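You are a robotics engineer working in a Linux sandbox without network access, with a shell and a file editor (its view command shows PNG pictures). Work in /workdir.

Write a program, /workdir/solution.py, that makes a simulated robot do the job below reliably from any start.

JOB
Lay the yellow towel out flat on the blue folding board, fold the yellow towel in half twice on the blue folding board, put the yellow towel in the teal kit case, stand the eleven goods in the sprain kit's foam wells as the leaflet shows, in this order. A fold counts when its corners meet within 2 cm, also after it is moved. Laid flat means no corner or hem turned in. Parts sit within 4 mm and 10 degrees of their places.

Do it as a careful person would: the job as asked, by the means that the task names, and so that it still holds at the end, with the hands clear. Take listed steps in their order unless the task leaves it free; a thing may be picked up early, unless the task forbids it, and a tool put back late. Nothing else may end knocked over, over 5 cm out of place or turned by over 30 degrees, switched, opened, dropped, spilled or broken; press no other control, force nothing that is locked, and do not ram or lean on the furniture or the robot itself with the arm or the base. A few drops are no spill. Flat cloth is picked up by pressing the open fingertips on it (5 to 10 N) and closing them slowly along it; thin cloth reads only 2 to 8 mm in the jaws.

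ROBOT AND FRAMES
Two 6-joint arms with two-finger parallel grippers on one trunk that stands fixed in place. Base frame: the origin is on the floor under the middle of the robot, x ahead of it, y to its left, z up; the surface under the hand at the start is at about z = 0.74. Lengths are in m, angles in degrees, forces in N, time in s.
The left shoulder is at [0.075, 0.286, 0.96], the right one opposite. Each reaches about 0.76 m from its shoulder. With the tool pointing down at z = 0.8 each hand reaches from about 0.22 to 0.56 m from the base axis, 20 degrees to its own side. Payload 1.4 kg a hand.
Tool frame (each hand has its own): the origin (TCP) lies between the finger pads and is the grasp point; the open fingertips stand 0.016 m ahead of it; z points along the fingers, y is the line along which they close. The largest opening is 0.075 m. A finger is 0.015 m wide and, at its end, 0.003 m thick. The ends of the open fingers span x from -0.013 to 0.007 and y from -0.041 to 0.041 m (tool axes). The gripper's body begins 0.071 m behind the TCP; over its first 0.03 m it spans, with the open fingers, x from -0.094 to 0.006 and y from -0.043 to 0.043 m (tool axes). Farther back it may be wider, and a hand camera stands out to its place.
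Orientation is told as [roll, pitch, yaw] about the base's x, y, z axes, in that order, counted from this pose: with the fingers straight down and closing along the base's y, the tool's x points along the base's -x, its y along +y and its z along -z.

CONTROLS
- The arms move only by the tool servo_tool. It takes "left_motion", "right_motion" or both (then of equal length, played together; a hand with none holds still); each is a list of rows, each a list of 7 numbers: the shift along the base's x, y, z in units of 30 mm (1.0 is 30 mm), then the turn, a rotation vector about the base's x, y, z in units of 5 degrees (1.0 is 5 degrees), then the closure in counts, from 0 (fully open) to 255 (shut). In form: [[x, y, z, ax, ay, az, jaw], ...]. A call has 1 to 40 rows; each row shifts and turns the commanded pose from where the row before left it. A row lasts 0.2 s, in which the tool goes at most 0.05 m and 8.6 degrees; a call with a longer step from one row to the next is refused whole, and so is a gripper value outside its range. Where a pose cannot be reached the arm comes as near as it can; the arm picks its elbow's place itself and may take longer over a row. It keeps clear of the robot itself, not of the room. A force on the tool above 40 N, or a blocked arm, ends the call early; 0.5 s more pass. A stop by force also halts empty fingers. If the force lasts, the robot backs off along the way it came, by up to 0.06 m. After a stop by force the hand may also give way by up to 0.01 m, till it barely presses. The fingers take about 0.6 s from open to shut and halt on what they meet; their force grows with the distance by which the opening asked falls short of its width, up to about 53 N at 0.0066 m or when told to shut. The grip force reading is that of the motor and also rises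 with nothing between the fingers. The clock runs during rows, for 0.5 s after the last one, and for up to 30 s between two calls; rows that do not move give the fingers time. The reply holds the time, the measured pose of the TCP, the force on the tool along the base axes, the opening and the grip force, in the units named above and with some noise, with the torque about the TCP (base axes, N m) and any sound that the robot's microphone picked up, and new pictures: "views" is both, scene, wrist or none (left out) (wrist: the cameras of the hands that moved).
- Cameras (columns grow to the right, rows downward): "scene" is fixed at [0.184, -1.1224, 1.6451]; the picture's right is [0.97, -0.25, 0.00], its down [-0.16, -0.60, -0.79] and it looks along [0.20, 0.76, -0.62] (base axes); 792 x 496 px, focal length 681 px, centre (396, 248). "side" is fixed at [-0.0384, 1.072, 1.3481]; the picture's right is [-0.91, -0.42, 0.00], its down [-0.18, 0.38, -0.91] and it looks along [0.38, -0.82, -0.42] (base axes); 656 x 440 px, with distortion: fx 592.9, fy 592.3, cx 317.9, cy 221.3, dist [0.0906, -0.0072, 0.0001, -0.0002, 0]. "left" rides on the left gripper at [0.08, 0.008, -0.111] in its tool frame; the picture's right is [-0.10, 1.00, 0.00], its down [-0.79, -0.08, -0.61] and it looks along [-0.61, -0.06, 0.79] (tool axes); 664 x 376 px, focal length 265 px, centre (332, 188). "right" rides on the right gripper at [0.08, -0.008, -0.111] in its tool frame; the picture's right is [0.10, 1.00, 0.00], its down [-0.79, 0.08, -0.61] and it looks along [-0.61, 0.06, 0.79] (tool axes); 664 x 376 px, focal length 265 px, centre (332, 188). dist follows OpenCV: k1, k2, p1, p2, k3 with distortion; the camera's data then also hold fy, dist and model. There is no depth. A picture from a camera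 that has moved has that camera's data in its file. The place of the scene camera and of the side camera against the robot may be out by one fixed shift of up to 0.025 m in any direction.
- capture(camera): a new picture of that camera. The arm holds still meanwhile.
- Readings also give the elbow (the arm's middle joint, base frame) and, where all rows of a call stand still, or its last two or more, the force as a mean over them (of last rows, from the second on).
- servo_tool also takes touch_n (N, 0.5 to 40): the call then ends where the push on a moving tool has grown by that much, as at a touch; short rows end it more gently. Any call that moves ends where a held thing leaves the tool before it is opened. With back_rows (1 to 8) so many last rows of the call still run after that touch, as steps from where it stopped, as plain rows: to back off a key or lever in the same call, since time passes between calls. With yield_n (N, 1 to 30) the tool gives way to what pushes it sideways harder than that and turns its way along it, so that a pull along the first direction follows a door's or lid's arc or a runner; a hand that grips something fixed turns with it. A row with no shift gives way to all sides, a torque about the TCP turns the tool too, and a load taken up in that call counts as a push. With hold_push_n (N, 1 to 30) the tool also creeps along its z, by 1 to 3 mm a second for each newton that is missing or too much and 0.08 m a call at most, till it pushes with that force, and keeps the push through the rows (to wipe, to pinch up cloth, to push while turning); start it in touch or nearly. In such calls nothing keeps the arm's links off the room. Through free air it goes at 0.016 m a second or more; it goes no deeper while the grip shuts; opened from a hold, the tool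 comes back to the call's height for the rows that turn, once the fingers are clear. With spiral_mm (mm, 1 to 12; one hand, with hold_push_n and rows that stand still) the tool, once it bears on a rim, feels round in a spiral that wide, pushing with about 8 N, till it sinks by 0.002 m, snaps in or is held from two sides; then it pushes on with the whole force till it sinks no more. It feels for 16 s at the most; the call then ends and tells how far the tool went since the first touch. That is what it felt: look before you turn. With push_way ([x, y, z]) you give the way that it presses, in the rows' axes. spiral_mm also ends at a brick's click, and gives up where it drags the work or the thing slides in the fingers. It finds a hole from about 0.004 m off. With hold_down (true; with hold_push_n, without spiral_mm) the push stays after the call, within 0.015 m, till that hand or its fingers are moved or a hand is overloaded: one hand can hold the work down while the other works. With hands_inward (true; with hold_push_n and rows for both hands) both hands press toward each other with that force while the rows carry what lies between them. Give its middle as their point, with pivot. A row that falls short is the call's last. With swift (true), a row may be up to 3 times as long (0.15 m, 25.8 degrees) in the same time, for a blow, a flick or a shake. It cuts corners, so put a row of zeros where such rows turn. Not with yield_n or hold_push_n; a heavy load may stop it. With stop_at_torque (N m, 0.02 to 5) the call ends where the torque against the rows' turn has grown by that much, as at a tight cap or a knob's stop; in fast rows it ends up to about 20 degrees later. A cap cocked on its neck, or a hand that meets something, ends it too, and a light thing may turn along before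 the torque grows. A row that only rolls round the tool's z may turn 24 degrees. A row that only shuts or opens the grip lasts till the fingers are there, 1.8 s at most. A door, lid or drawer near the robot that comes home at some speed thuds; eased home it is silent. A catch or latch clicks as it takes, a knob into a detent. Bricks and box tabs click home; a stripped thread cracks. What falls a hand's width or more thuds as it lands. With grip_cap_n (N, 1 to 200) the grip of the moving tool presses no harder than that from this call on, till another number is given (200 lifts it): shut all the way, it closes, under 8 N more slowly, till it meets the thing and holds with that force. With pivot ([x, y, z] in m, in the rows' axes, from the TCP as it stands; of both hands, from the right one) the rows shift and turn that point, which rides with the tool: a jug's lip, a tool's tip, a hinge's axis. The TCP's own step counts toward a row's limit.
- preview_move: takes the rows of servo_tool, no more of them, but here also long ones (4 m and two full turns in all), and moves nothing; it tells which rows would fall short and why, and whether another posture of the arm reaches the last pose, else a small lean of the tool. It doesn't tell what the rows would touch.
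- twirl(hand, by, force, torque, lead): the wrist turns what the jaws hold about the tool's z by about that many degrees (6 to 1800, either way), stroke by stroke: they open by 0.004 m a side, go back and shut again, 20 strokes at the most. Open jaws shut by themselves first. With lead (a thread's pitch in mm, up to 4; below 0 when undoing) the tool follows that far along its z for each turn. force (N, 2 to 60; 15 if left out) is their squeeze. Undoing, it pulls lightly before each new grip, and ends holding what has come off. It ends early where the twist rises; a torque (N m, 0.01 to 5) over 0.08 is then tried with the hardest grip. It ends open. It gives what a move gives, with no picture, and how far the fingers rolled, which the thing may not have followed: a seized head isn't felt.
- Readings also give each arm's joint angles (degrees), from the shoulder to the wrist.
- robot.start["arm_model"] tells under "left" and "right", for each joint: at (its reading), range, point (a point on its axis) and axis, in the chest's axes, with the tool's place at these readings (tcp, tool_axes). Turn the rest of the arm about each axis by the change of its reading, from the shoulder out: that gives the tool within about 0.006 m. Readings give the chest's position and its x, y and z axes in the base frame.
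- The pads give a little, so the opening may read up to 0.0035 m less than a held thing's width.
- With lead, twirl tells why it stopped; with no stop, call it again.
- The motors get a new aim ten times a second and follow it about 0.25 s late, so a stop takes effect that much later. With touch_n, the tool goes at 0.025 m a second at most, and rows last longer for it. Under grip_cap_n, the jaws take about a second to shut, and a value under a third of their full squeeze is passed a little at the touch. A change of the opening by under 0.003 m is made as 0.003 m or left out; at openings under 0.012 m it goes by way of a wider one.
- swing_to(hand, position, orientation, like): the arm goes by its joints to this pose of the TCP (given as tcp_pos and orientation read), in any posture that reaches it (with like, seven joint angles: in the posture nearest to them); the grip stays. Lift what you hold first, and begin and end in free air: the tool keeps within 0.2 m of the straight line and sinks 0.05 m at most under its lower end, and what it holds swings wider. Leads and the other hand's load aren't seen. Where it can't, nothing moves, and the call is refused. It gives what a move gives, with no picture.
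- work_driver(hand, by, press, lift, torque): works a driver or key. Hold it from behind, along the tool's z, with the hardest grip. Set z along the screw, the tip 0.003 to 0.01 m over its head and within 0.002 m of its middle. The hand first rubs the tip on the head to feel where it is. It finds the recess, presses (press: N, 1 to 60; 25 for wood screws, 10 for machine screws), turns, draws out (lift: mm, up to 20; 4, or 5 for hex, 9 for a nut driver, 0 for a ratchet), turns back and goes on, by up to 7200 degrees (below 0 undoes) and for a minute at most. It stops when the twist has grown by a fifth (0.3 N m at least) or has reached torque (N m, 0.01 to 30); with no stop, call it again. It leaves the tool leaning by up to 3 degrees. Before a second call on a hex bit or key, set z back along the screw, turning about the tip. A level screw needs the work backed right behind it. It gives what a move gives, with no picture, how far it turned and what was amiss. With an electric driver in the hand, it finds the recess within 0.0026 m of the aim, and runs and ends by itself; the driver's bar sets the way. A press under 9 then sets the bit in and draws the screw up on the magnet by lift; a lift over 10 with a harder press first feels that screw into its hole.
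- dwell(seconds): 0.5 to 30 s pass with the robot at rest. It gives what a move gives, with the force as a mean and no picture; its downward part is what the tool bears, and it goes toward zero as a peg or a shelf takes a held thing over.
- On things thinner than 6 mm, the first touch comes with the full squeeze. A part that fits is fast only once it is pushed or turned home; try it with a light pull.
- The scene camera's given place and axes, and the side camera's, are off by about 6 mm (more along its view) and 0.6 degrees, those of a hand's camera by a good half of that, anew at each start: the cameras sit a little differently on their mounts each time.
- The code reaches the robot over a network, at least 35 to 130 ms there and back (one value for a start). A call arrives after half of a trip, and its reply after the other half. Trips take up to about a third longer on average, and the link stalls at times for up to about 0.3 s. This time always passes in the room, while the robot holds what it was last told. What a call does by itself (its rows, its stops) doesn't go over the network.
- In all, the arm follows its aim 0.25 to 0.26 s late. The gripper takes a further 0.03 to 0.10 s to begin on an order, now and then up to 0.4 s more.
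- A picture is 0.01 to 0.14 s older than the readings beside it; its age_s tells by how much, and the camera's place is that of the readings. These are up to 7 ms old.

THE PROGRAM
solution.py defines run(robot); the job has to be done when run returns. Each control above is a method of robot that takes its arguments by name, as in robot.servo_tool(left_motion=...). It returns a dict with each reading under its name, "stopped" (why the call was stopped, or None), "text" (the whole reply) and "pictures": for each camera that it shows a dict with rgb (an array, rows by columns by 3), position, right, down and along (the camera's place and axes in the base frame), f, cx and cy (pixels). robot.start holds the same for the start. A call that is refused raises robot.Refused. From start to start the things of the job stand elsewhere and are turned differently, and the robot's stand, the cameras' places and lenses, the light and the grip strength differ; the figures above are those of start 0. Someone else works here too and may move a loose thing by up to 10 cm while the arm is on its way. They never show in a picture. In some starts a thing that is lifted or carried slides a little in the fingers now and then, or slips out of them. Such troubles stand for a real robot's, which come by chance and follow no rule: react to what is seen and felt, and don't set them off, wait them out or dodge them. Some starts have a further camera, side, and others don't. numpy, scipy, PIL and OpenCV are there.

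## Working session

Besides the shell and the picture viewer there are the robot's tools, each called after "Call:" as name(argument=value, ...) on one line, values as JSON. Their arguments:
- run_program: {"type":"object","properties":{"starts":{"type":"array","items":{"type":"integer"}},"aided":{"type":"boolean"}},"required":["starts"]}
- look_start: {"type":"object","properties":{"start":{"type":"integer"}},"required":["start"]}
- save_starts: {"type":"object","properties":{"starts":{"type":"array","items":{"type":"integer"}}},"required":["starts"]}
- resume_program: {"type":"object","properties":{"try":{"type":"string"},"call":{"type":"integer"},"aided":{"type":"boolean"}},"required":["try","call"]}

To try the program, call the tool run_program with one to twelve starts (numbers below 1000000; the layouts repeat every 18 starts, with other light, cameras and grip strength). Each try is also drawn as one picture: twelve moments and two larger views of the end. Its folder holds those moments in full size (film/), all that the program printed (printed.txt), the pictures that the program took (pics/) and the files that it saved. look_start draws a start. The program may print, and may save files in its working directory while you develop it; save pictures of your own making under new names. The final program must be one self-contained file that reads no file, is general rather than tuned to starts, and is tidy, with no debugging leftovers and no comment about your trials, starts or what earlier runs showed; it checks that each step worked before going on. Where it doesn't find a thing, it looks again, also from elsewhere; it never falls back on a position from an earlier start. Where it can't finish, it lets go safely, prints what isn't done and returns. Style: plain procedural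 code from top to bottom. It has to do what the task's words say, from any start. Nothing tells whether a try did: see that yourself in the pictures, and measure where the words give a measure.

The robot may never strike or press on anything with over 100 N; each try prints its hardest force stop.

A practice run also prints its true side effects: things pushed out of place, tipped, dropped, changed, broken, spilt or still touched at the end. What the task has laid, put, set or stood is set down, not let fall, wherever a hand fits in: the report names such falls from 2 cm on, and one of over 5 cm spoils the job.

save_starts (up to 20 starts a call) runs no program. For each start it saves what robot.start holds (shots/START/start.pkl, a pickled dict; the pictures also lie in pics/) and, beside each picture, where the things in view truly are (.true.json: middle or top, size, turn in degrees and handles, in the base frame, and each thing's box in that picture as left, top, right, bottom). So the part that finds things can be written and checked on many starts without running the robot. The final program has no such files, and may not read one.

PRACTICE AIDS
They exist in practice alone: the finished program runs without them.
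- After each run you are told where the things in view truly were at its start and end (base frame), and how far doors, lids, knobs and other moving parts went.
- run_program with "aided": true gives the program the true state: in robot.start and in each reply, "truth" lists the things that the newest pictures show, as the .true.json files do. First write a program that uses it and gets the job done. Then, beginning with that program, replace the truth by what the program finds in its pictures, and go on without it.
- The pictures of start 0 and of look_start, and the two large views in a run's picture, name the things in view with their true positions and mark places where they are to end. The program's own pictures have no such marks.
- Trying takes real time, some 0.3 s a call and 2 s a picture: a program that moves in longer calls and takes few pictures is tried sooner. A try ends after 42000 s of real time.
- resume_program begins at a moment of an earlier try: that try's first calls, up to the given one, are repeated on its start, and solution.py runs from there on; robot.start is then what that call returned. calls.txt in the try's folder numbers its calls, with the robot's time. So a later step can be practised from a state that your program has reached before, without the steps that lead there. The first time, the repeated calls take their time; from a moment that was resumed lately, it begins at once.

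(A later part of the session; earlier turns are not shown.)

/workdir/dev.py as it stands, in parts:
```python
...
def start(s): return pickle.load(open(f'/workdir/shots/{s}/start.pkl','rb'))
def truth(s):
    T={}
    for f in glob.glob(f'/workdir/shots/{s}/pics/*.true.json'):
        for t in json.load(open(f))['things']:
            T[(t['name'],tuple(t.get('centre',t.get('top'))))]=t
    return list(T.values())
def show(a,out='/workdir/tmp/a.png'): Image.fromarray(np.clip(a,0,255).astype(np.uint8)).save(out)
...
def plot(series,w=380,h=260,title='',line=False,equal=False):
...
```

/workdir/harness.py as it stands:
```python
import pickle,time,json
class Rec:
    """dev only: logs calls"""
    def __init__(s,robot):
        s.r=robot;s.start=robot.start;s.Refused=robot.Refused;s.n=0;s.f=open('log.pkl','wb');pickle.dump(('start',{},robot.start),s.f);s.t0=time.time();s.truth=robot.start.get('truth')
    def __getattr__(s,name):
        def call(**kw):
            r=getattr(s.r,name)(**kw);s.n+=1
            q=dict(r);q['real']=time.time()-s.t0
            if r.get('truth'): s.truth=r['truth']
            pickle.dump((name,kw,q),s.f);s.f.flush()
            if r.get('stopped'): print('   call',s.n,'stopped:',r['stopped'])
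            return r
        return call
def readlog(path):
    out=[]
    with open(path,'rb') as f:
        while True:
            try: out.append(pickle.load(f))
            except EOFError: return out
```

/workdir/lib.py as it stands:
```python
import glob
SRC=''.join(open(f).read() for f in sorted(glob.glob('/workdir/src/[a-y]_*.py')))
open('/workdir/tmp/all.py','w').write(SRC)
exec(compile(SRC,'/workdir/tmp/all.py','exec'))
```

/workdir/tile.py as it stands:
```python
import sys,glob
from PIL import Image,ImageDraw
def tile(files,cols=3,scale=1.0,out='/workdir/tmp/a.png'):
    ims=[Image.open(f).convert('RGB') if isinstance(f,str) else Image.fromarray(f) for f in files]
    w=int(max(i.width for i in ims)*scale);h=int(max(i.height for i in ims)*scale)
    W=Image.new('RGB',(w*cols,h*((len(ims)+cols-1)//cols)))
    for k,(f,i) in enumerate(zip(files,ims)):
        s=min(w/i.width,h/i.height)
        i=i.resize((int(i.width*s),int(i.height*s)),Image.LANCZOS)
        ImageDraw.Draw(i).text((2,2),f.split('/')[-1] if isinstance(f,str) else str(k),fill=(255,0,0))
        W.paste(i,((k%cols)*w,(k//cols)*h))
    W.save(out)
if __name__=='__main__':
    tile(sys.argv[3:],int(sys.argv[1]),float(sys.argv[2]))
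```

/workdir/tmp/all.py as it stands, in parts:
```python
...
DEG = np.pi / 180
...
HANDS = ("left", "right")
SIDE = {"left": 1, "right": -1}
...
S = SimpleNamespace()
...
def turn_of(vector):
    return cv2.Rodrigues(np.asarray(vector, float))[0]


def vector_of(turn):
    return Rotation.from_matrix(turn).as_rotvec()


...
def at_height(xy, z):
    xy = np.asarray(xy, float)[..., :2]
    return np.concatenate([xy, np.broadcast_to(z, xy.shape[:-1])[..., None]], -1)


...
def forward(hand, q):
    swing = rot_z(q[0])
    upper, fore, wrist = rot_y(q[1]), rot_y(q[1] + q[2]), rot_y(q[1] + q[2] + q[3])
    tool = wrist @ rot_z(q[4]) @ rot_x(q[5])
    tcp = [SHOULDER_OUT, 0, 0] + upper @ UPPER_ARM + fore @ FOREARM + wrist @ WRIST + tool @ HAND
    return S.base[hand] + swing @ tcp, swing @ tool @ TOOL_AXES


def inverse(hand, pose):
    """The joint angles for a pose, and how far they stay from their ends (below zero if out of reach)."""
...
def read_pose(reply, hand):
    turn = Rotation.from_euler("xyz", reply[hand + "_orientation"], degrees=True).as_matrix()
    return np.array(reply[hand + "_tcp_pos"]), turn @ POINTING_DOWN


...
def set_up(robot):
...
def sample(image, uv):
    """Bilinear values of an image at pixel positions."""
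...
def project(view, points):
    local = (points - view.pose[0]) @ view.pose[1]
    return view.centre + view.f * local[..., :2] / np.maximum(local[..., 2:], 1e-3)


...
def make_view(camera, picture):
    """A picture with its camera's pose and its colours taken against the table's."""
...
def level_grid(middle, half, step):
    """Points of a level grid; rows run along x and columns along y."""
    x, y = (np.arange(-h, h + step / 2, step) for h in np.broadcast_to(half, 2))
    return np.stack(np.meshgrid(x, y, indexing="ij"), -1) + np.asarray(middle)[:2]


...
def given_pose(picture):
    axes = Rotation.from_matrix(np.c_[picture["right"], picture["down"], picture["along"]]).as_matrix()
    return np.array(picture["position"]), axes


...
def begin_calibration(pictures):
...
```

```bash
cd /workdir && cat tmp/fr1.py; cat > tmp/fr2.py <<'E'
import sys;sys.path.insert(0,'/workdir')
from lib import *
from harness import *
np.set_printoptions(precision=2,suppress=True,linewidth=220)
L=readlog(sys.argv[1]+'/log.pkl')
class R: start=L[0][2]
set_up(R);begin_calibration(R.start['pictures'])
h='right';cmd=read_pose(R.start,h);qc0=inverse(h,cmd)[0];q0=qc0
lo,hi=int(sys.argv[2]),int(sys.argv[3])
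for i,(n,kw,r) in enumerate(L[1:],1):
    if n=='servo_tool':
        for row in kw[h+'_motion']:
            cmd=(cmd[0]+np.array(row[:3])*.03,turn_of(np.array(row[3:6])*5*DEG)@cmd[1])
        q=inverse(h,read_pose(r,h))[0];qc=inverse(h,cmd)[0]
        if lo<=i<hi: print(i,'t%.1f'%r['clock'],len(kw[h+'_motion']),'dcmd',((qc-qc0)/DEG)[:4],'dq',((q-q0)/DEG)[:4],'c-q',((qc-q)/DEG)[:4],r['stopped'] or '')
        q0,qc0=q,qc
    elif n=='capture':
        v=make_view(h,r['pictures'][h]);q=v.q
        if lo<=i<hi: print(i,'   look age',r['pictures'][h].get('age_s'),'dq',((q-q0)/DEG)[:4],'c-q',((qc-q)/DEG)[:4],'q',(q/DEG)[:4].round())
        q0=q
E
python3 tmp/fr2.py runs/004_start3 1 84
```

```text
import sys;sys.path.insert(0,'/workdir')
from lib import *
from harness import *
np.set_printoptions(precision=2,suppress=True,linewidth=200)
class R: pass
for s in (0,3):
    log=readlog(f'/workdir/runs/003_start{s}/log.pkl')
    r=R();r.start=log[0][2];set_up(r)
    cmd={h:S.read[h] for h in HANDS}
    for n,(name,kw,rep) in enumerate(log):
        if name!='servo_tool': continue
        q0=dict(S.q);take_readings(rep)
        for h in HANDS:
            if h+'_motion' in kw:
                qs=[inverse(h,cmd[h])[0]]
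                for row in np.array(kw[h+'_motion']):
                    cmd[h]=(cmd[h][0]+row[:3]*.03,turn_of(row[3:6]*5*DEG)@cmd[h][1]);qs.append(inverse(h,cmd[h])[0])
                print(s,n,h[0],len(qs)-1,'dq',((qs[-1]-q0[h])/DEG).round(0),'err',(S.q[h]-qs[-1])/DEG,'mm',((S.read[h][0]-cmd[h][0])*1000).round(0),np.array(rep[h+'_force']),rep['clock'], [k for k in kw if 'motion' not in k])
1 t2.5 6 dcmd [ 11.58  10.91 -21.94  10.09] dq [ 11.21   9.57 -20.54   8.64] c-q [ 0.37  1.35 -1.39  1.44] 
2    look age 0.049 dq [ 0.01  0.15 -0.27  0.1 ] c-q [ 0.36  1.2  -1.13  1.35] q [11. 14. -5. 79.]
3 t5.6 12 dcmd [ 37.27  21.79   9.6  -63.43] dq [ 37.14  21.13   8.06 -60.78] c-q [ 0.49  1.86  0.42 -1.31] 
4    look age 0.039 dq [-0.02  0.17 -0.28  0.12] c-q [ 0.5   1.69  0.7  -1.42] q [48. 35.  2. 18.]
5 t6.7 2 dcmd [ 0.6  -3.75  1.39 -1.45] dq [ 0.61 -0.35  1.38 -1.17] c-q [ 0.5  -1.71  0.7  -1.7 ] 
6 t7.7 2 dcmd [ 0.   -0.65  0.23 -0.33] dq [-0.   -0.43  0.26 -0.62] c-q [ 0.5  -1.93  0.67 -1.41] 
7 t8.6 2 dcmd [ 0.02 -0.26  0.19  0.  ] dq [ 0.07 -0.14 -0.03  0.11] c-q [ 0.45 -2.05  0.89 -1.53] 
8 t9.6 2 dcmd [ 0.   -0.08  0.06  0.  ] dq [ 0.01 -0.01  0.02 -0.01] c-q [ 0.44 -2.12  0.93 -1.52] 
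9 t10.6 2 dcmd [ 0.   -0.08  0.08  0.  ] dq [-0.01 -0.04  0.06 -0.07] c-q [ 0.46 -2.15  0.95 -1.45] 
10 t11.7 2 dcmd [-0.73 -0.08  0.1   0.  ] dq [-0.2  -0.21  0.54 -0.51] c-q [-0.07 -2.02  0.51 -0.94] 
11 t12.7 2 dcmd [ 0.58  3.96 -2.2  -0.01] dq [0.2  0.16 0.   0.  ] c-q [ 0.3   1.78 -1.69 -0.95] 
12 t13.6 2 dcmd [-0.47  0.15 -0.45 -0.  ] dq [-0.18  0.18 -0.46  0.07] c-q [ 0.01  1.75 -1.68 -1.02] 
13 t14.6 2 dcmd [ 0.41  0.   -0.06 -0.  ] dq [ 0.22  0.04 -0.52 -0.  ] c-q [ 0.2   1.72 -1.23 -1.02] 
14 t15.6 2 dcmd [-0.44  0.24 -0.28  3.16] dq [-0.22  0.17 -0.04  0.76] c-q [-0.02  1.79 -1.47  1.38] 
15 t16.5 2 dcmd [ 0.31 -3.9   2.37  0.01] dq [ 0.07 -0.22  0.07  0.52] c-q [ 0.22 -1.89  0.82  0.87] 
16 t17.5 2 dcmd [-0.    3.96 -2.56 -0.  ] dq [ 0.1   0.25 -0.3   0.07] c-q [ 0.12  1.82 -1.44  0.8 ] 
17    look age 0.031 dq [-0.06  0.05 -0.02 -0.08] c-q [ 0.18  1.76 -1.42  0.88] q [49. 34.  3. 17.]
18 t19.0 4 dcmd [ 0.    0.76  3.05 -3.85] dq [ 0.06  0.73  1.12 -1.81] c-q [ 0.12  1.79  0.51 -1.17] 
19 t20.1 3 dcmd [-0.21  0.77  0.46 -1.49] dq [-0.06  0.78  0.35 -1.39] c-q [-0.03  1.78  0.62 -1.26] 
20 t21.5 4 dcmd [-0.05  0.8   0.73 -1.54] dq [ 0.02  0.8   0.88 -1.68] c-q [-0.09  1.78  0.47 -1.12] 
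21    look age 0.027 dq [-0.02  0.1  -0.06 -0.09] c-q [-0.07  1.68  0.53 -1.03] q [49. 37.  6. 12.]
22 t23.4 6 dcmd [-0.03 -8.63 -8.71 14.36] dq [-0.08 -4.72 -7.05 12.08] c-q [-0.02 -2.22 -1.13  1.25] 
23 t25.5 8 dcmd [-12.57  -2.93  10.61   2.88] dq [-12.19  -3.06   8.61   2.87] c-q [-0.39 -2.09  0.86  1.25] 
24    look age 0.035 dq [-0.03  0.21 -0.3   0.11] c-q [-0.37 -2.3   1.16  1.15] q [36. 29.  7. 27.]
25 t26.6 2 dcmd [-0.53  4.35 -0.23 -0.  ] dq [-0.55  0.62  0.62  0.01] c-q [-0.35  1.43  0.3   1.13] 
26 t27.8 3 dcmd [ 0.39 -3.86 -1.96 -2.64] dq [ 0.2  -0.66  0.06 -0.56] c-q [-0.16 -1.77 -1.72 -0.95] 
27 t28.8 2 dcmd [-0.31  3.46 -0.21  0.01] dq [-0.2   0.24 -0.41 -0.12] c-q [-0.27  1.46 -1.53 -0.82] 
28 t29.8 2 dcmd [-0.06 -3.38  2.12  0.01] dq [-0.03 -0.16 -0.02  0.07] c-q [-0.29 -1.77  0.62 -0.89] 
29 t30.7 2 dcmd [ 0.2  -0.    0.12  0.  ] dq [ 0.03 -0.01 -0.01  0.03] c-q [-0.12 -1.76  0.75 -0.92] 
30 t31.7 2 dcmd [0.15 2.41 0.12 0.  ] dq [ 0.04  0.1   0.51 -0.1 ] c-q [-0.01  0.55  0.37 -0.82] 
31 t32.6 2 dcmd [ 0.14 -2.64  0.06 -0.01] dq [ 0.1  -0.12  0.04 -0.04] c-q [ 0.03 -1.97  0.39 -0.79] 
32 t33.6 2 dcmd [ 0.05 -0.15 -0.   -0.  ] dq [ 0.01  0.02 -0.07  0.07] c-q [ 0.07 -2.14  0.46 -0.86] 
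33 t34.6 2 dcmd [ 0.03 -0.12 -0.04 -0.  ] dq [ 0.   -0.01 -0.01  0.02] c-q [ 0.11 -2.25  0.43 -0.88] 
34 t35.5 2 dcmd [ 0.04 -0.12  0.01  0.  ] dq [ 0.01 -0.3   0.07 -0.07] c-q [ 0.13 -2.07  0.37 -0.82] 
35 t36.5 2 dcmd [0.01 3.45 0.09 0.  ] dq [0.02 0.16 0.03 0.02] c-q [ 0.12  1.21  0.43 -0.83] 
36    look age 0.024 dq [-0.04  0.2  -0.3   0.1 ] c-q [ 0.17  1.01  0.74 -0.93] q [36. 29.  7. 27.]
37 t38.0 4 dcmd [ 0.    0.88  0.66 -1.61] dq [ 0.11  0.12  0.89 -1.33] c-q [ 0.05  1.78  0.51 -1.21] 
38 t39.6 5 dcmd [-0.35  1.14  0.85 -1.8 ] dq [-0.2   1.21  0.78 -1.81] c-q [-0.1   1.7   0.58 -1.21] 
39 t41.0 4 dcmd [-0.07  0.87  0.82 -1.57] dq [ 0.03  0.82  0.82 -1.63] c-q [-0.19  1.76  0.58 -1.15] 
40    look age 0.035 dq [-0.1   0.28 -0.43  0.15] c-q [-0.1   1.48  1.01 -1.3 ] q [36. 32.  9. 22.]
41 t42.8 6 dcmd [-0.08 -8.3  -9.43 14.33] dq [-0.07 -4.77 -7.12 11.57] c-q [-0.11 -2.05 -1.3   1.45] 
42 t45.0 8 dcmd [ 9.07  9.9  -2.52  4.06] dq [ 8.59  6.07 -2.39  4.18] c-q [ 0.37  1.78 -1.43  1.33] 
43    look age 0.044 dq [-0.08  0.11 -0.14  0.04] c-q [ 0.45  1.67 -1.28  1.29] q [44. 33. -0. 38.]
44 t46.1 2 dcmd [ 0.6   0.31 -0.58 -0.  ] dq [ 0.82  0.34 -0.74  0.37] c-q [ 0.23  1.63 -1.13  0.92] 
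45 t47.1 2 dcmd [-0.37 -0.    0.   -0.  ] dq [-0.16  0.07 -0.02 -0.06] c-q [ 0.01  1.56 -1.11  0.98] 
46 t48.0 2 dcmd [-0.11 -3.78  1.73  0.01] dq [-0.21 -0.23  0.16  0.03] c-q [ 0.1  -1.99  0.47  0.96] 
47 t49.0 2 dcmd [ 0.23  3.5  -1.8  -0.01] dq [ 0.29  0.18 -0.05  0.  ] c-q [ 0.05  1.33 -1.28  0.95] 
48 t50.0 2 dcmd [-0.39 -3.85  2.4  -2.81] dq [-0.22 -0.56  0.65 -0.47] c-q [-0.12 -1.95  0.47 -1.39] 
49 t51.0 2 dcmd [-0.04  3.91 -2.14 -0.  ] dq [-0.01  0.25 -0.23 -0.24] c-q [-0.15  1.7  -1.45 -1.15] 
50 t52.0 2 dcmd [-0.15 -3.74  2.01 -0.  ] dq [-0.04 -0.29  0.1  -0.03] c-q [-0.26 -1.75  0.46 -1.12] 
51 t52.9 2 dcmd [-0.08  3.58  0.06  0.02] dq [ 0.02  0.39 -0.02 -0.02] c-q [-0.36  1.44  0.54 -1.08] 
52 t53.9 2 dcmd [-0.08 -3.49 -0.   -0.01] dq [-0.04 -0.25  0.08 -0.05] c-q [-0.4  -1.81  0.46 -1.04] 
53 t54.9 2 dcmd [-0.05 -0.08  0.03  0.  ] dq [-0.05  0.07 -0.15  0.18] c-q [-0.4  -1.96  0.65 -1.22] 
54 t55.8 2 dcmd [-0.04 -0.02 -0.03 -0.  ] dq [ 0.01 -0.09  0.16 -0.16] c-q [-0.44 -1.89  0.46 -1.06] 
55 t56.8 2 dcmd [-0.02 -0.06 -0.   -0.  ] dq [-0.03  0.01 -0.04  0.03] c-q [-0.43 -1.95  0.49 -1.09] 
56    look age 0.049 dq [-0.06  0.16 -0.2   0.06] c-q [-0.38 -2.11  0.69 -1.15] q [44. 33. -1. 37.]
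57 t58.3 4 dcmd [ 0.    4.14  0.84 -1.79] dq [ 0.01  0.37  1.08 -1.96] c-q [-0.38  1.66  0.45 -0.98] 
58 t59.7 4 dcmd [-0.06  0.96  0.79 -1.17] dq [-0.05  1.21  0.5  -0.83] c-q [-0.39  1.41  0.74 -1.32] 
59 t60.8 3 dcmd [ 0.36  0.5   1.06 -1.79] dq [ 0.04  0.31  1.08 -1.63] c-q [-0.07  1.6   0.71 -1.48] 
60    look age 0.041 dq [-0.01  0.09 -0.2   0.06] c-q [-0.06  1.51  0.91 -1.54] q [44. 35.  2. 33.]
61 t62.7 6 dcmd [ 0.15 -7.37 -9.86 14.43] dq [ 0.08 -3.91 -7.31 11.16] c-q [ 0.01 -1.95 -1.64  1.73] 
62 t64.5 6 dcmd [ -4.55  22.89 -24.8    4.42] dq [ -4.15  19.16 -25.07   4.7 ] c-q [-0.39  1.78 -1.37  1.45] 
63    look age 0.039 dq [-0.06  0.16 -0.27  0.1 ] c-q [-0.32  1.62 -1.1   1.35] q [ 40.  50. -31.  49.]
64 t65.6 2 dcmd [-0.11  0.43 -0.33 -0.  ] dq [-0.02 -0.1   0.3  -0.09] c-q [-0.41  2.14 -1.72  1.43] 
65 t66.5 2 dcmd [-0.02  0.21 -0.17  0.  ] dq [-0.06  0.05  0.02 -0.07] c-q [-0.37  2.3  -1.92  1.51] 
66 t67.6 2 dcmd [ 0.38  0.14 -0.1  -0.  ] dq [ 0.12  0.28 -0.13  0.05] c-q [-0.11  2.15 -1.88  1.46] 
67 t68.6 2 dcmd [ 0.1  -1.86 -0.12 -0.01] dq [-0.03  0.03 -0.66  0.23] c-q [ 0.02  0.27 -1.35  1.22] 
68 t69.7 2 dcmd [0.06 1.98 2.1  0.01] dq [-0.06  0.2   1.04 -0.05] c-q [ 0.14  2.05 -0.29  1.28] 
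69 t70.6 2 dcmd [ 0.09 -4.23  0.05 -3.36] dq [ 0.12  0.18 -0.35 -0.5 ] c-q [ 0.11 -2.36  0.11 -1.57] 
70 t71.6 2 dcmd [ 0.03 -0.49 -1.66  0.01] dq [ 0.03 -0.29 -1.5  -0.11] c-q [ 0.11 -2.57 -0.05 -1.45] 
71 t72.6 2 dcmd [-0.   -0.32  2.2  -0.01] dq [ 0.02 -0.73  1.51 -0.19] c-q [ 0.09 -2.16  0.64 -1.26] 
72 t73.5 2 dcmd [-0.41  4.75  0.17  0.02] dq [-0.15  0.53  0.42 -0.25] c-q [-0.16  2.06  0.39 -1.  ] 
73 t74.5 2 dcmd [-0.04 -4.55  0.11  0.01] dq [-0.13 -0.24  0.11 -0.08] c-q [-0.08 -2.25  0.39 -0.91] 
74 t75.5 2 dcmd [ 0.28 -0.17  0.06  0.  ] dq [ 0.19 -0.01 -0.03  0.03] c-q [ 0.   -2.42  0.48 -0.94] 
75 t76.4 2 dcmd [ 0.06 -0.1   0.02  0.  ] dq [ 0.03 -0.01 -0.02  0.03] c-q [ 0.04 -2.5   0.52 -0.97] 
76    look age 0.05 dq [-0.04  0.24 -0.41  0.16] c-q [ 0.08 -2.74  0.92 -1.13] q [ 40.  51. -30.  48.]
77 t77.9 4 dcmd [ 0.    5.02  0.88 -2.01] dq [ 0.12  0.71  0.51 -1.72] c-q [-0.04  1.57  1.29 -1.42] 
78 t79.3 4 dcmd [-0.23  0.19  1.69 -1.37] dq [-0.16  0.26  2.19 -1.45] c-q [-0.11  1.51  0.78 -1.34] 
79 t80.4 3 dcmd [-0.14  0.34  0.76 -1.42] dq [-0.06 -0.    0.98 -1.54] c-q [-0.18  1.86  0.56 -1.22] 
80    look age 0.052 dq [-0.05  0.26 -0.49  0.18] c-q [-0.14  1.59  1.06 -1.41] q [ 40.  52. -27.  44.]
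81 t82.3 6 dcmd [ -0.04  -5.31 -11.54  15.23] dq [-0.02 -1.58 -9.57 12.47] c-q [-0.15 -2.14 -0.91  1.35] 
82 t84.3 7 dcmd [0.48 6.54 2.49 2.96] dq [0.2  3.22 0.7  3.67] c-q [0.12 1.18 0.88 0.64] 
83    look age 0.052 dq [ 0.01  0.49 -0.93  0.49] c-q [0.11 0.69 1.81 0.15] q [ 40.  54. -37.  60.]
```

```bash
cd /workdir && cat > tmp/mt1.py <<'E'
import sys;sys.path.insert(0,'/workdir')
from lib import *
from harness import *
np.set_printoptions(precision=2,suppress=True,linewidth=220)
L=readlog(sys.argv[1]+'/log.pkl')
class R: start=L[0][2]
set_up(R);begin_calibration(R.start['pictures'])
h='right';last=R.start;print(R.start['pictures'][h].keys());print({k:v for k,v in R.start['pictures'][h].items() if k!='rgb'})
def mount(rep,pic):
    t=read_pose(rep,h);c=given_pose(pic);return t[1].T@(c[0]-t[0])*1000,vector_of(t[1].T@c[1]@S.mount[h][1].T)/DEG
print('start',*mount(last,last['pictures'][h]))
for i,(n,kw,r) in enumerate(L[1:],1):
    if n=='capture':
        if h in r['pictures']: print(i,*mount(last,r['pictures'][h]))
    else: last=r
print(L[2][2].keys(),L[2][2]['text'])
D=[]
for i,(n,kw,r) in enumerate(L[1:],1):
    if n=='servo_tool':
        q=inverse(h,read_pose(r,h))[0];j=np.array(r[h+'_joint angles']);j=(np.delete(j,2)-[0,0,90,0,90,0])*[-SIDE[h],1,1,1,SIDE[h],-SIDE[h]]
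        D.append(np.r_[q/DEG-j,(forward(h,j*DEG)[0]-r[h+'_tcp_pos'])*1000])
D=np.array(D);print(D.mean(0),D.std(0));print(D[:12])
print(np.array([r['left_tcp_pos']+r['left_orientation']+r['left_joint angles'] for n,kw,r in L[1:12] if n=='servo_tool'])*([1000]*3+[1]*10))
E
python3 tmp/mt1.py runs/004_start3
```

```text
dict_keys(['position', 'right', 'down', 'along', 'f', 'cx', 'cy', 'age_s', 'rgb'])
{'position': array([ 0.23, -0.31,  1.07]), 'right': array([-0.11,  0.99, -0.02]), 'down': array([0.78, 0.1 , 0.62]), 'along': array([ 0.62,  0.05, -0.78]), 'f': 265.3, 'cx': 332.0, 'cy': 188.0, 'age_s': 0.037}
start [  80.31   -6.5  -110.56] [0. 0. 0.]
2 [  79.63   -6.64 -110.85] [ 0.03 -0.02 -0.01]
4 [  79.73   -6.14 -110.12] [-0.02  0.02  0.03]
17 [  80.12   -6.72 -110.1 ] [-0.03 -0.02  0.04]
21 [  80.18   -6.45 -109.88] [ 0.04 -0.07  0.05]
24 [  79.58   -6.99 -110.08] [ 0.03  0.03 -0.04]
36 [  79.51   -7.04 -110.15] [ 0.05 -0.    0.  ]
40 [  79.22   -7.36 -109.94] [-0.01 -0.02  0.04]
43 [  79.73   -6.74 -110.25] [0.01 0.01 0.07]
56 [  79.76   -6.66 -110.19] [-0.07  0.07 -0.03]
60 [  79.63   -6.36 -110.41] [ 0.01 -0.06 -0.  ]
63 [  79.78   -7.18 -110.28] [-0.06 -0.01 -0.09]
76 [  79.59   -6.92 -110.15] [ 0.01 -0.01 -0.04]
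80 [  79.27   -6.98 -110.16] [ 0.01 -0.05 -0.05]
83 [  79.04   -7.   -110.49] [ 0.06  0.07 -0.06]
96 [  79.1    -7.74 -110.23] [-0.02 -0.01 -0.02]
100 [  79.15   -7.55 -110.13] [ 0.06 -0.06  0.01]
103 [  80.     -6.64 -110.58] [0.03 0.05 0.04]
114 [  79.93   -6.58 -110.24] [ 0.02 -0.01  0.03]
118 [  79.75   -6.35 -110.27] [ 0.02 -0.02  0.04]
121 [  79.54   -7.45 -110.22] [-0.09  0.02 -0.09]
134 [  79.51   -7.47 -110.11] [-0.03 -0.05 -0.04]
138 [  78.99   -7.15 -110.03] [ 0.04  0.01 -0.04]
dict_keys(['stopped', 'text', 'taken', 'truth', 'pictures', 'real']) taken
[-0.    0.01 -0.   -0.   -0.   -0.01 -0.02  0.04  0.04] [0.03 0.05 0.08 0.07 0.05 0.04 0.21 0.27 0.3 ]
[[-0.    0.05 -0.02  0.02  0.05 -0.08 -0.03 -0.09  0.18]
 [-0.05 -0.07  0.17 -0.17 -0.01  0.02 -0.21  0.45  0.08]
 [-0.06 -0.06  0.07 -0.02 -0.04 -0.05 -0.3   0.67 -0.08]
 [-0.06 -0.08  0.03 -0.04  0.07 -0.   -0.32  0.14 -0.57]
 [ 0.01  0.08 -0.1   0.08 -0.08  0.01 -0.17 -0.    0.19]
 [ 0.02  0.06 -0.08  0.07 -0.08  0.02 -0.07 -0.    0.19]
 [ 0.01  0.02 -0.02  0.01  0.02 -0.01  0.03 -0.1   0.09]
 [ 0.    0.01  0.02 -0.11  0.03 -0.07 -0.11 -0.24  0.02]
 [ 0.01 -0.03  0.02 -0.    0.02 -0.04  0.11 -0.03 -0.15]
 [ 0.03  0.05 -0.04  0.07 -0.08  0.14  0.15 -0.02  0.27]
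 [ 0.04 -0.02 -0.06  0.07 -0.09  0.01  0.05 -0.18 -0.39]
 [ 0.02 -0.05  0.1  -0.08 -0.01 -0.03  0.22  0.09  0.06]]
[[296.8 265.  962.3   0.3  -0.7  -0.5   7.4   1.9   0.  106.6  70.8  90.4   6.9]
 [296.8 265.  962.3   0.3  -0.7  -0.5   7.4   1.9   0.  106.6  70.8  90.4   6.9]
 [296.8 264.9 962.3   0.3  -0.7  -0.5   7.4   1.9   0.  106.6  70.8  90.4   6.9]
 [296.8 264.9 962.3   0.3  -0.7  -0.5   7.4   1.9   0.  106.6  70.8  90.4   6.9]
 [296.8 264.9 962.3   0.3  -0.7  -0.5   7.4   1.9   0.  106.6  70.8  90.4   6.9]
 [296.8 264.9 962.3   0.3  -0.7  -0.5   7.4   1.9   0.  106.6  70.8  90.4   6.9]
 [296.8 264.9 962.3   0.3  -0.7  -0.5   7.4   1.9   0.  106.6  70.8  90.4   6.9]
 [296.8 264.9 962.3   0.3  -0.7  -0.5   7.4   1.9   0.  106.6  70.8  90.4   6.9]
 [296.8 264.9 962.3   0.3  -0.7  -0.5   7.4   1.9   0.  106.6  70.8  90.4   6.9]]
```

```bash
cd /workdir && cat > tmp/mt2.py <<'E'
import sys;sys.path.insert(0,'/workdir')
from lib import *
from harness import *
np.set_printoptions(precision=2,suppress=True,linewidth=220)
L=readlog(sys.argv[1]+'/log.pkl')
class R: start=L[0][2]
set_up(R);begin_calibration(R.start['pictures'])
h='left';last=R.start
def mount(rep,pic):
    t=read_pose(rep,h);c=given_pose(pic);return t[1].T@(c[0]-t[0])*1000,vector_of(t[1].T@c[1]@S.mount[h][1].T)/DEG,t[0]*1000,c[0]*1000,inverse(h,t)[0]/DEG
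print('start',*mount(last,last['pictures'][h]))
for i,(n,kw,r) in enumerate(L[1:],1):
    if n=='capture':
        if h in r['pictures']: print(i,*mount(last,r['pictures'][h]))
    else: last=r
E
python3 tmp/mt2.py runs/004_start0;python3 tmp/mt2.py runs/004_start8; cat runs/004_start0/pics/*left.json | head -40
```

```text
start [  80.27    8.34 -110.38] [0. 0. 0.] [263.   64.  965.7] [ 183.1   76.1 1076. ] [-43.28  14.63   1.31  73.26  -1.03 -42.39]
2 [  80.65    8.25 -110.18] [ 0.04  0.07 -0.  ] [404.  154.  995.8] [ 325.   199.7 1097.7] [-22.98  28.7  -25.83  81.64  -0.45   1.52]
4 [  80.66    8.09 -110.32] [ 0.01 -0.03  0.07] [408.  279.7 975.3] [ 368.7  357.6 1080.8] [ -6.42  24.58 -14.71  80.91  -4.57  46.9 ]
6 [  80.58    7.96 -110.29] [-0.   -0.03 -0.08] [354.  109.5 877.9] [334.5 181.5 992.6] [-35.67  33.6   -4.77  66.17  -1.32  27.77]
8 [  81.82    7.82 -108.23] [ 0.52  0.04 -0.22] [550.3 198.6 858.7] [550.  312.4 933. ] [ -9.68  67.52 -63.44  85.47 -19.95  71.29]
10 [  80.75    7.68 -110.32] [ 0.02  0.01 -0.05] [553.4 198.2 859.6] [552.6 312.1 935.6] [ -9.59  68.45 -65.51  86.07 -20.17  71.41]
12 [  80.79    8.   -110.51] [-0.01  0.06 -0.11] [551.8 198.4 857.8] [551.9 312.4 934. ] [ -9.59  68.16 -64.48  85.75 -20.2   71.45]
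14 [  80.79    8.21 -110.42] [ 0.03  0.07 -0.03] [551.8 198.5 857.8] [551.9 312.5 933.9] [ -9.57  68.06 -64.3   85.62 -20.2   71.36]
16 [  80.77    8.1  -110.51] [ 0.04  0.07 -0.04] [551.8 198.6 857.7] [551.8 312.6 933.9] [ -9.56  68.03 -64.21  85.58 -20.2   71.37]
19 [  80.42    8.02 -110.61] [ 0.03 -0.03 -0.03] [355.1 114.7 876.3] [336.3 185.1 992.3] [-35.64  33.2   -3.65  65.51  -0.03  29.17]
21 [  80.61    7.94 -110.39] [ 0.03  0.01 -0.04] [357.9 112.7 877.7] [337.9 184.1 992.8] [-35.63  33.21  -4.17  65.35  -0.06  29.2 ]
23 [  80.64    7.86 -110.28] [ 0.02 -0.01 -0.05] [358.  112.6 877.8] [337.9 184.  992.8] [-35.63  33.24  -4.23  65.38  -0.06  29.2 ]
25 [  80.74    7.9  -110.38] [ 0.01 -0.03 -0.04] [358.1 112.5 877.8] [338.  184.  992.9] [-35.63  33.27  -4.28  65.4   -0.06  29.2 ]
27 [  80.5     7.76 -110.41] [ 0.    0.05 -0.05] [358.2 112.5 877.9] [338.  183.9 992.9] [-35.61  33.2   -4.21  65.32  -0.11  29.23]
start [  81.      7.64 -110.32] [0. 0. 0.] [317.6 110.4 964.9] [ 234.8  119.  1073.8] [-32.52  17.87  -2.9   74.23   0.61 -31.72]
11 [  80.8     7.72 -110.15] [ 0.   -0.01  0.05] [380.   53.7 951.6] [ 316.  113. 1057.] [-35.91  38.5  -30.85  79.39  -3.37  -2.62]
13 [  80.79    7.45 -110.15] [-0.03 -0.   -0.07] [375.9 -41.4 877.6] [267.9  -1.9 951.7] [-46.76  35.14  -8.04  43.04   7.04 -33.52]
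15 [  81.33    7.35 -110.58] [-0.09 -0.05  0.09] [328.8  99.4 957.6] [ 304.2  204.6 1042.6] [-36.03  10.88   6.8   60.57  -9.96  34.63]
21 [  80.78    7.65 -110.53] [-0.02 -0.02  0.03] [ 261.8   39.2 1134.1] [ 243.8  175.1 1131.1] [-39.38 -14.82   5.11  52.45 -32.39  24.73]
24 [  80.47    7.99 -110.28] [-0.05  0.   -0.02] [ 284.4  -22.9 1178.8] [ 267.9  110.2 1205.5] [-48.46  18.17 -49.6   83.96 -21.73  22.17]
29 [  80.66    7.82 -110.66] [-0.05 -0.03 -0.01] [ 252.9   44.5 1128.7] [ 236.9  180.7 1131.1] [-39.84 -14.9    4.81  55.67 -32.2   25.5 ]
34 [  80.8     7.38 -110.25] [-0.15 -0.04 -0.02] [ 266.    33.1 1121.4] [ 249.6  169.  1121.4] [-39.41 -12.38   5.28  52.18 -33.18  25.06]
39 [  80.96    7.16 -110.05] [-0.17 -0.06 -0.03] [ 261.6   34.  1130.2] [ 245.3  169.8 1126.9] [-39.84 -13.94   5.31  51.83 -33.    24.77]
44 [  81.02    7.74 -110.14] [-0.07 -0.05  0.02] [ 262.9   35.3 1131.2] [ 247.1  171.3 1128. ] [-39.64 -13.99   5.09  52.04 -32.84  25.25]
49 [  80.84    7.45 -110.26] [-0.1   0.01 -0.02] [ 260.1   35.3 1129.6] [ 244.5  171.3 1126.8] [-39.9  -14.33   5.66  51.97 -32.91  25.07]
{"position": [0.1831, 0.0761, 1.076], "right": [0.1136, 0.9932, -0.0228], "down": [0.7871, -0.0759, 0.612], "along": [0.6062, -0.0875, -0.7905], "f": 265.3, "cx": 332.0, "cy": 188.0, "age_s": 0.029}{"position": [0.325, 0.1997, 1.0977], "right": [0.502, 0.8649, 0.0034], "down": [0.6297, -0.3681, 0.6841], "along": [0.5928, -0.3413, -0.7295], "f": 265.3, "cx": 332.0, "cy": 188.0, "age_s": 0.044}{"position": [0.3687, 0.3576, 1.0808], "right": [0.8563, 0.513, -0.0595], "down": [0.4218, -0.6284, 0.6537], "along": [0.298, -0.5848, -0.7544], "f": 265.3, "cx": 332.0, "cy": 188.0, "age_s": 0.025}{"position": [0.3345, 0.1815, 0.9926], "right": [0.9303, 0.3607, -0.067], "down": [0.3338, -0.7566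, 0.5622], "along": [0.152, -0.5454, -0.8242], "f": 265.3, "cx": 332.0, "cy": 188.0, "age_s": 0.047}{"position": [0.55, 0.3124, 0.933], "right": [0.9957, 0.0466, -0.0796], "down": [0.0922, -0.5367, 0.8387], "along": [-0.0036, -0.8425, -0.5387], "f": 265.3, "cx": 332.0, "cy": 188.0, "age_s": 0.028}{"position": [0.5526, 0.3121, 0.9356], "right": [0.9971, 0.0458, -0.0613], "down": [0.0763, -0.5327, 0.8428], "along": [0.0059, -0.8451, -0.5347], "f": 265.3, "cx": 332.0, "cy": 188.0, "age_s": 0.034}{"position": [0.5519, 0.3124, 0.934], "right": [0.9966, 0.0464, -0.0681], "down": [0.0824, -0.5339, 0.8415], "along": [0.0026, -0.8442, -0.536], "f": 265.3, "cx": 332.0, "cy": 188.0, "age_s": 0.026}{"position": [0.5519, 0.3125, 0.9339], "right": [0.9965, 0.0465, -0.0683], "down": [0.0826, -0.5339, 0.8415], "along": [0.0027, -0.8442, -0.536], "f": 265.3, "cx": 332.0, "cy": 188.0, "age_s": 0.032}{"position": [0.5518, 0.3126, 0.9339], "right": [0.9965, 0.0467, -0.0684], "down": [0.0828, -0.5339, 0.8415], "along": [0.0027, -0.8442, -0.536], "f": 265.3, "cx": 332.0, "cy": 188.0, "age_s": 0.028}{"position": [0.3363, 0.1851, 0.9923], "right": [0.9402, 0.3368, -0.0513], "down": [0.3076, -0.7744, 0.5529], "along": [0.1466, -0.5356, -0.8317], "f": 265.3, "cx": 332.0, "cy": 188.0, "age_s": 0.032}{"position": [0.3379, 0.1841, 0.9928], "right": [0.9407, 0.3364, -0.0452], "down": [0.3025, -0.7707, 0.5607], "along": [0.1537, -0.5411, -0.8268], "f": 265.3, "cx": 332.0, "cy": 188.0, "age_s": 0.021}{"position": [0.3379, 0.184, 0.9928], "right": [0.9407, 0.3364, -0.045], "down": [0.3024, -0.7706, 0.561], "along": [0.154, -0.5413, -0.8266], "f": 265.3, "cx": 332.0, "cy": 188.0, "age_s": 0.023}{"position": [0.338, 0.184, 0.9929], "right": [0.9407, 0.3363, -0.0448], "down": [0.3022, -0.7705, 0.5612], "along":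 [0.1542, -0.5415, -0.8265], "f": 265.3, "cx": 332.0, "cy": 188.0, "age_s": 0.039}{"position": [0.338, 0.1839, 0.9929], "right": [0.9407, 0.3363, -0.0446], "down": [0.302, -0.7704, 0.5615], "along": [0.1544, -0.5417, -0.8263], "f": 265.3, "cx": 332.0, "cy": 188.0, "age_s": 0.032}
```

```bash
cd /workdir && cat > tmp/fr3.py <<'E'
import sys;sys.path.insert(0,'/workdir')
from lib import *
from harness import *
from dev import plot,show
np.set_printoptions(precision=2,suppress=True,linewidth=220)
D=[]
for k,d in enumerate(['004_start3','004_start10','004_start8','003_start0','003_start3','003_start8','003_start10']):
  L=readlog('runs/'+d+'/log.pkl')
  class R: start=L[0][2]
  set_up(R)
  for hi,h in enumerate(HANDS):
    cmd=read_pose(R.start,h);q0=inverse(h,cmd)[0]
    for i,(n,kw,r) in enumerate(L[1:],1):
        if n=='swing_to':break
        if n=='servo_tool' and h+'_motion' in kw:
            if r['stopped'] or 'hold_push_n' in kw or 'out of reach' in r['text']:
                print(d,h,i,'stop',r['stopped']);break
            qs=[inverse(h,cmd)[0]]
            for row in kw[h+'_motion']:
                cmd=(cmd[0]+np.array(row[:3])*.03,turn_of(np.array(row[3:6])*5*DEG)@cmd[1]);qs.append(inverse(h,cmd)[0])
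            q=inverse(h,read_pose(r,h))[0]
            for j in range(6):
                if abs(q[j]-q0[j])>1*DEG: D.append([k*2+hi,j,np.sign(q[j]-q0[j]),(qs[-1][j]-q[j])/DEG,*q])
            q0=q
D=np.array(D);ims=[]
for j in range(6):
    d=D[D[:,1]==j];q=d[:,4:]
    x={0:q[:,0]/DEG,1:.264*np.sin(q[:,1])*1.3+.25*np.cos(q[:,1]+q[:,2])+.12*np.cos(q[:,1:4].sum(1)),2:.25*np.cos(q[:,1]+q[:,2]-.24)+.12*np.cos(q[:,1:4].sum(1)),3:np.cos(q[:,1:4].sum(1)),4:q[:,4]/DEG,5:q[:,5]/DEG}[j]
    ims.append(plot([(x[d[:,0]==k],d[d[:,0]==k,3]) for k in np.unique(d[:,0])],w=480,h=360,title=f'J{j+1}'))
show(np.vstack([np.hstack(ims[:3]),np.hstack(ims[3:])]))
E
python3 tmp/fr3.py
```

```text
004_start8 left 22 stop None
003_start0 left 37 stop None
003_start3 left 37 stop None
003_start8 left 37 stop None
003_start8 right 11 stop None
003_start10 left 37 stop None
```

View /workdir/tmp/a.png

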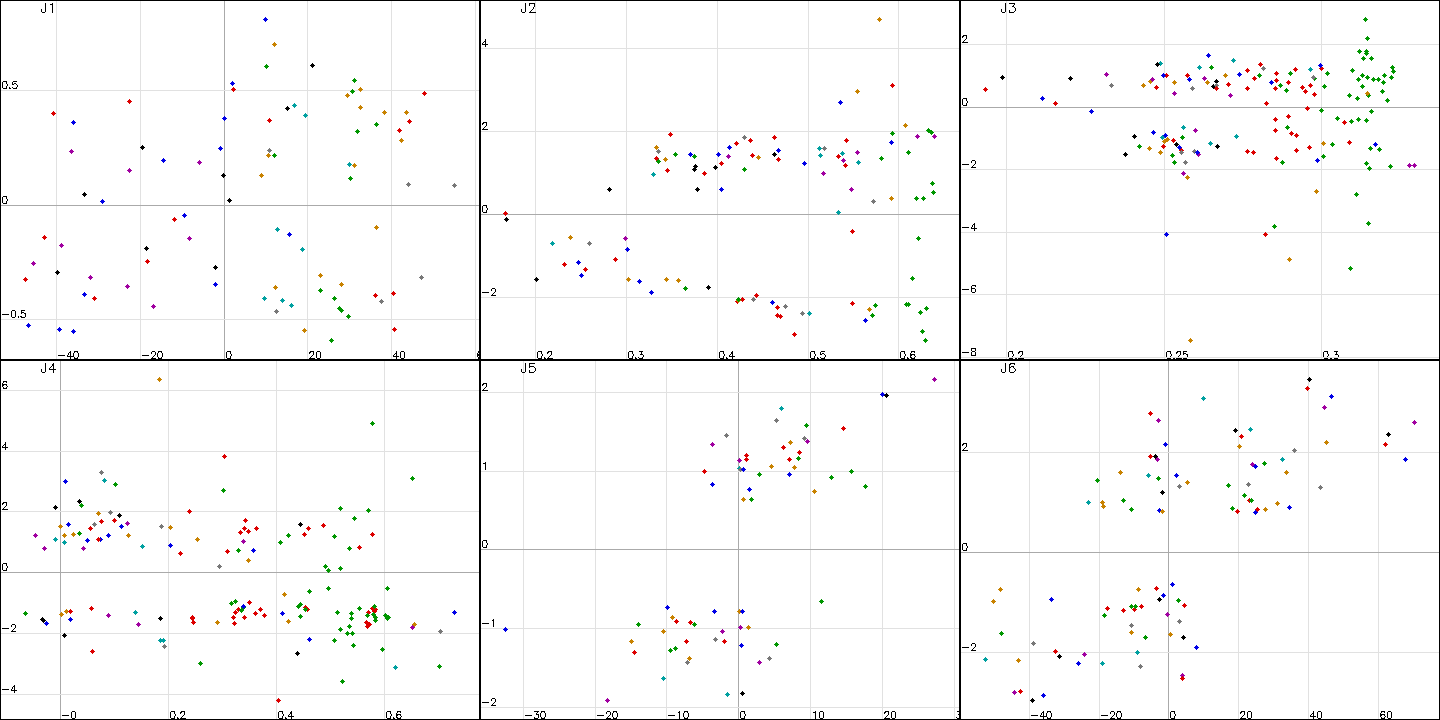

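```bash
cd /workdir && cat > tmp/g1.py <<'E'
import sys;sys.path.insert(0,'/workdir')
from lib import *
import pickle
from dev import show
V=pickle.load(open('runs/004_start8/grip.pkl','rb'));ims=[]
for rgb,pose,f,c,tp,op,cm in V:
    v=SimpleNamespace(pose=pose,f=f,centre=c);uv=project(v,tp[0][None])[0];print(uv,op,tp[0],pose[0])
    ims.append(cv2.resize(rgb[0:240,212:452],None,fx=1.6,fy=1.6,interpolation=cv2.INTER_CUBIC))
ims.append(ims[0]*0)
show(np.vstack([np.hstack(ims[:4]),np.hstack(ims[4:])]))
E
python3 tmp/g1.py
```

```text
[322.1591  24.2043] 0.0749 [ 0.3    -0.1221  0.9203] [0.2561 0.1798 1.1255]
[311.6069  -0.9571] 0.0749 [ 0.2996 -0.1219  0.9204] [0.2825 0.1151 1.2038]
[337.4931  36.4115] 0.0204 [ 0.3006 -0.1198  0.9165] [0.2487 0.185  1.1256]
[328.6853  34.2757] 0.0454 [ 0.3007 -0.1199  0.9201] [0.2615 0.1736 1.1162]
[326.0662  23.2494] 0.0454 [ 0.2983 -0.1225  0.9186] [0.2581 0.1744 1.1206]
[326.0742  20.4653] 0.0749 [ 0.3001 -0.1177  0.9217] [0.2594 0.1745 1.1224]
[328.8594  24.04  ] 0.0 [ 0.3006 -0.119   0.921 ] [0.2578 0.1755 1.1207]
```

View /workdir/tmp/a.png

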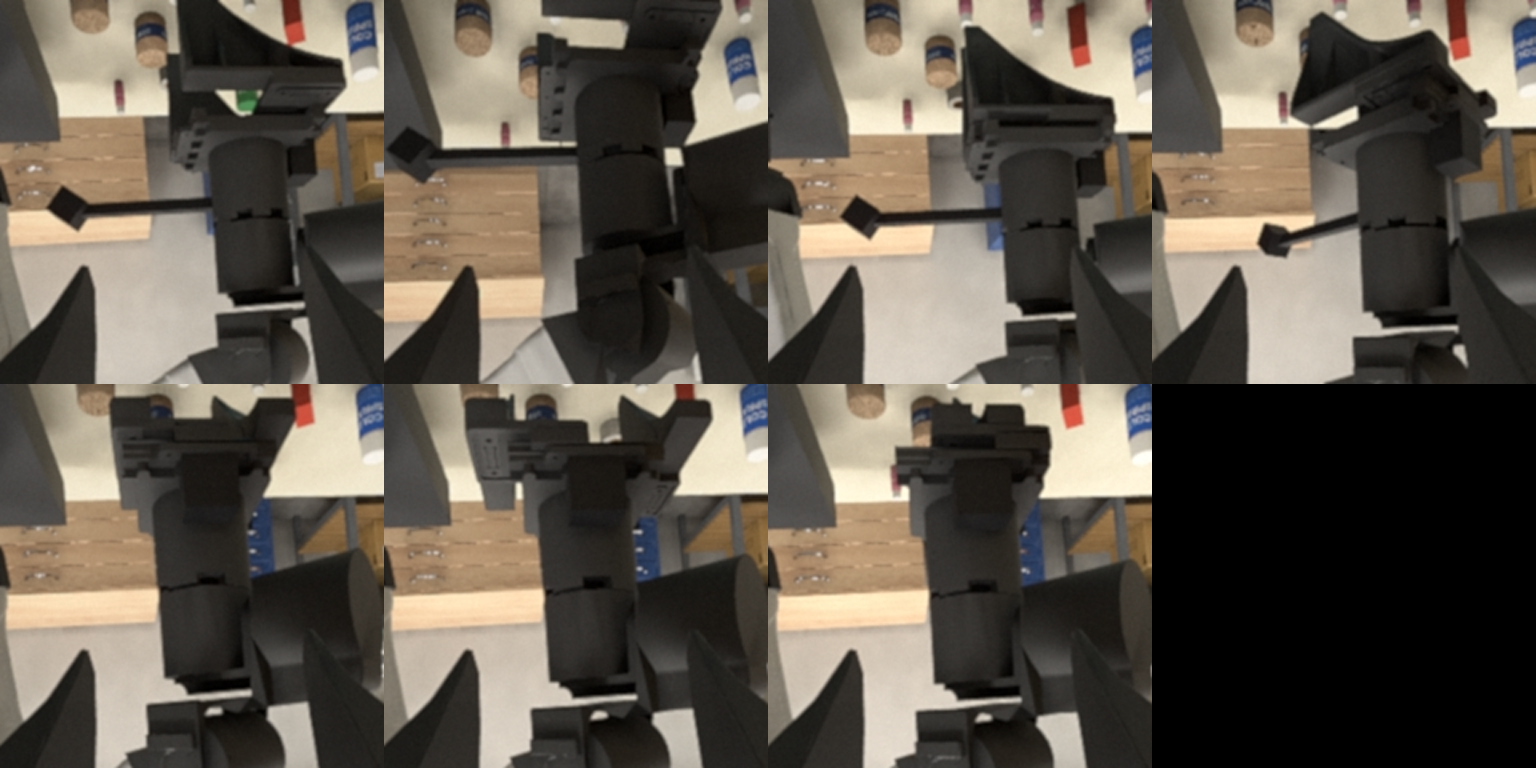

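```bash
cd /workdir
cat > tmp/t1.py <<'E'
import sys;sys.path.insert(0,'/workdir')
from lib import *
from dev import *
ims=[]
for s in range(18):
    st=start(s);T=[t for t in truth(s) if 'towel' in t['name']][0]
    if s<2: print(T)
    best=None
    for cam in st['pictures']:
        p=st['pictures'][cam];v=SimpleNamespace(pose=given_pose(p),f=p['f'],centre=np.array([p['cx'],p['cy']]))
        g=level_grid(T['centre'][:2],.135,.001)[::-1,::-1]
        im=sample(p['rgb'],project(v,at_height(g,.755)))
        if cam=='left': ims.append(im)
    b=[t for t in truth(s) if 'board' in t['name']][0];print(s,T['centre'],T['size'],b.get('centre',b.get('top')))
show(np.vstack([np.hstack(ims[i:i+6]) for i in (0,6,12)]))
E
python3 tmp/t1.py
```

```text
{'name': 'yellow towel', 'centre': [0.484, 0.161, 0.764], 'corners': [[0.57, 0.229, 0.75], [0.454, 0.264, 0.762], [0.468, 0.025, 0.749], [0.509, 0.034, 0.759]], 'top_z': 0.798, 'own_corners': [[0.491, 0.249, 0.749], [0.431, 0.143, 0.748], [0.468, 0.025, 0.749], [0.57, 0.229, 0.75]], 'lies_open': 0.35, 'box': [335, 160, 495, 231]}Traceback (most recent call last):
  File "/workdir/tmp/t1.py", line 14, in <module>
    b=[t for t in truth(s) if 'board' in t['name']][0];print(s,T['centre'],T['size'],b.get('centre',b.get('top')))
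                                                                           ~^^^^^^^^
KeyError: 'size'
```

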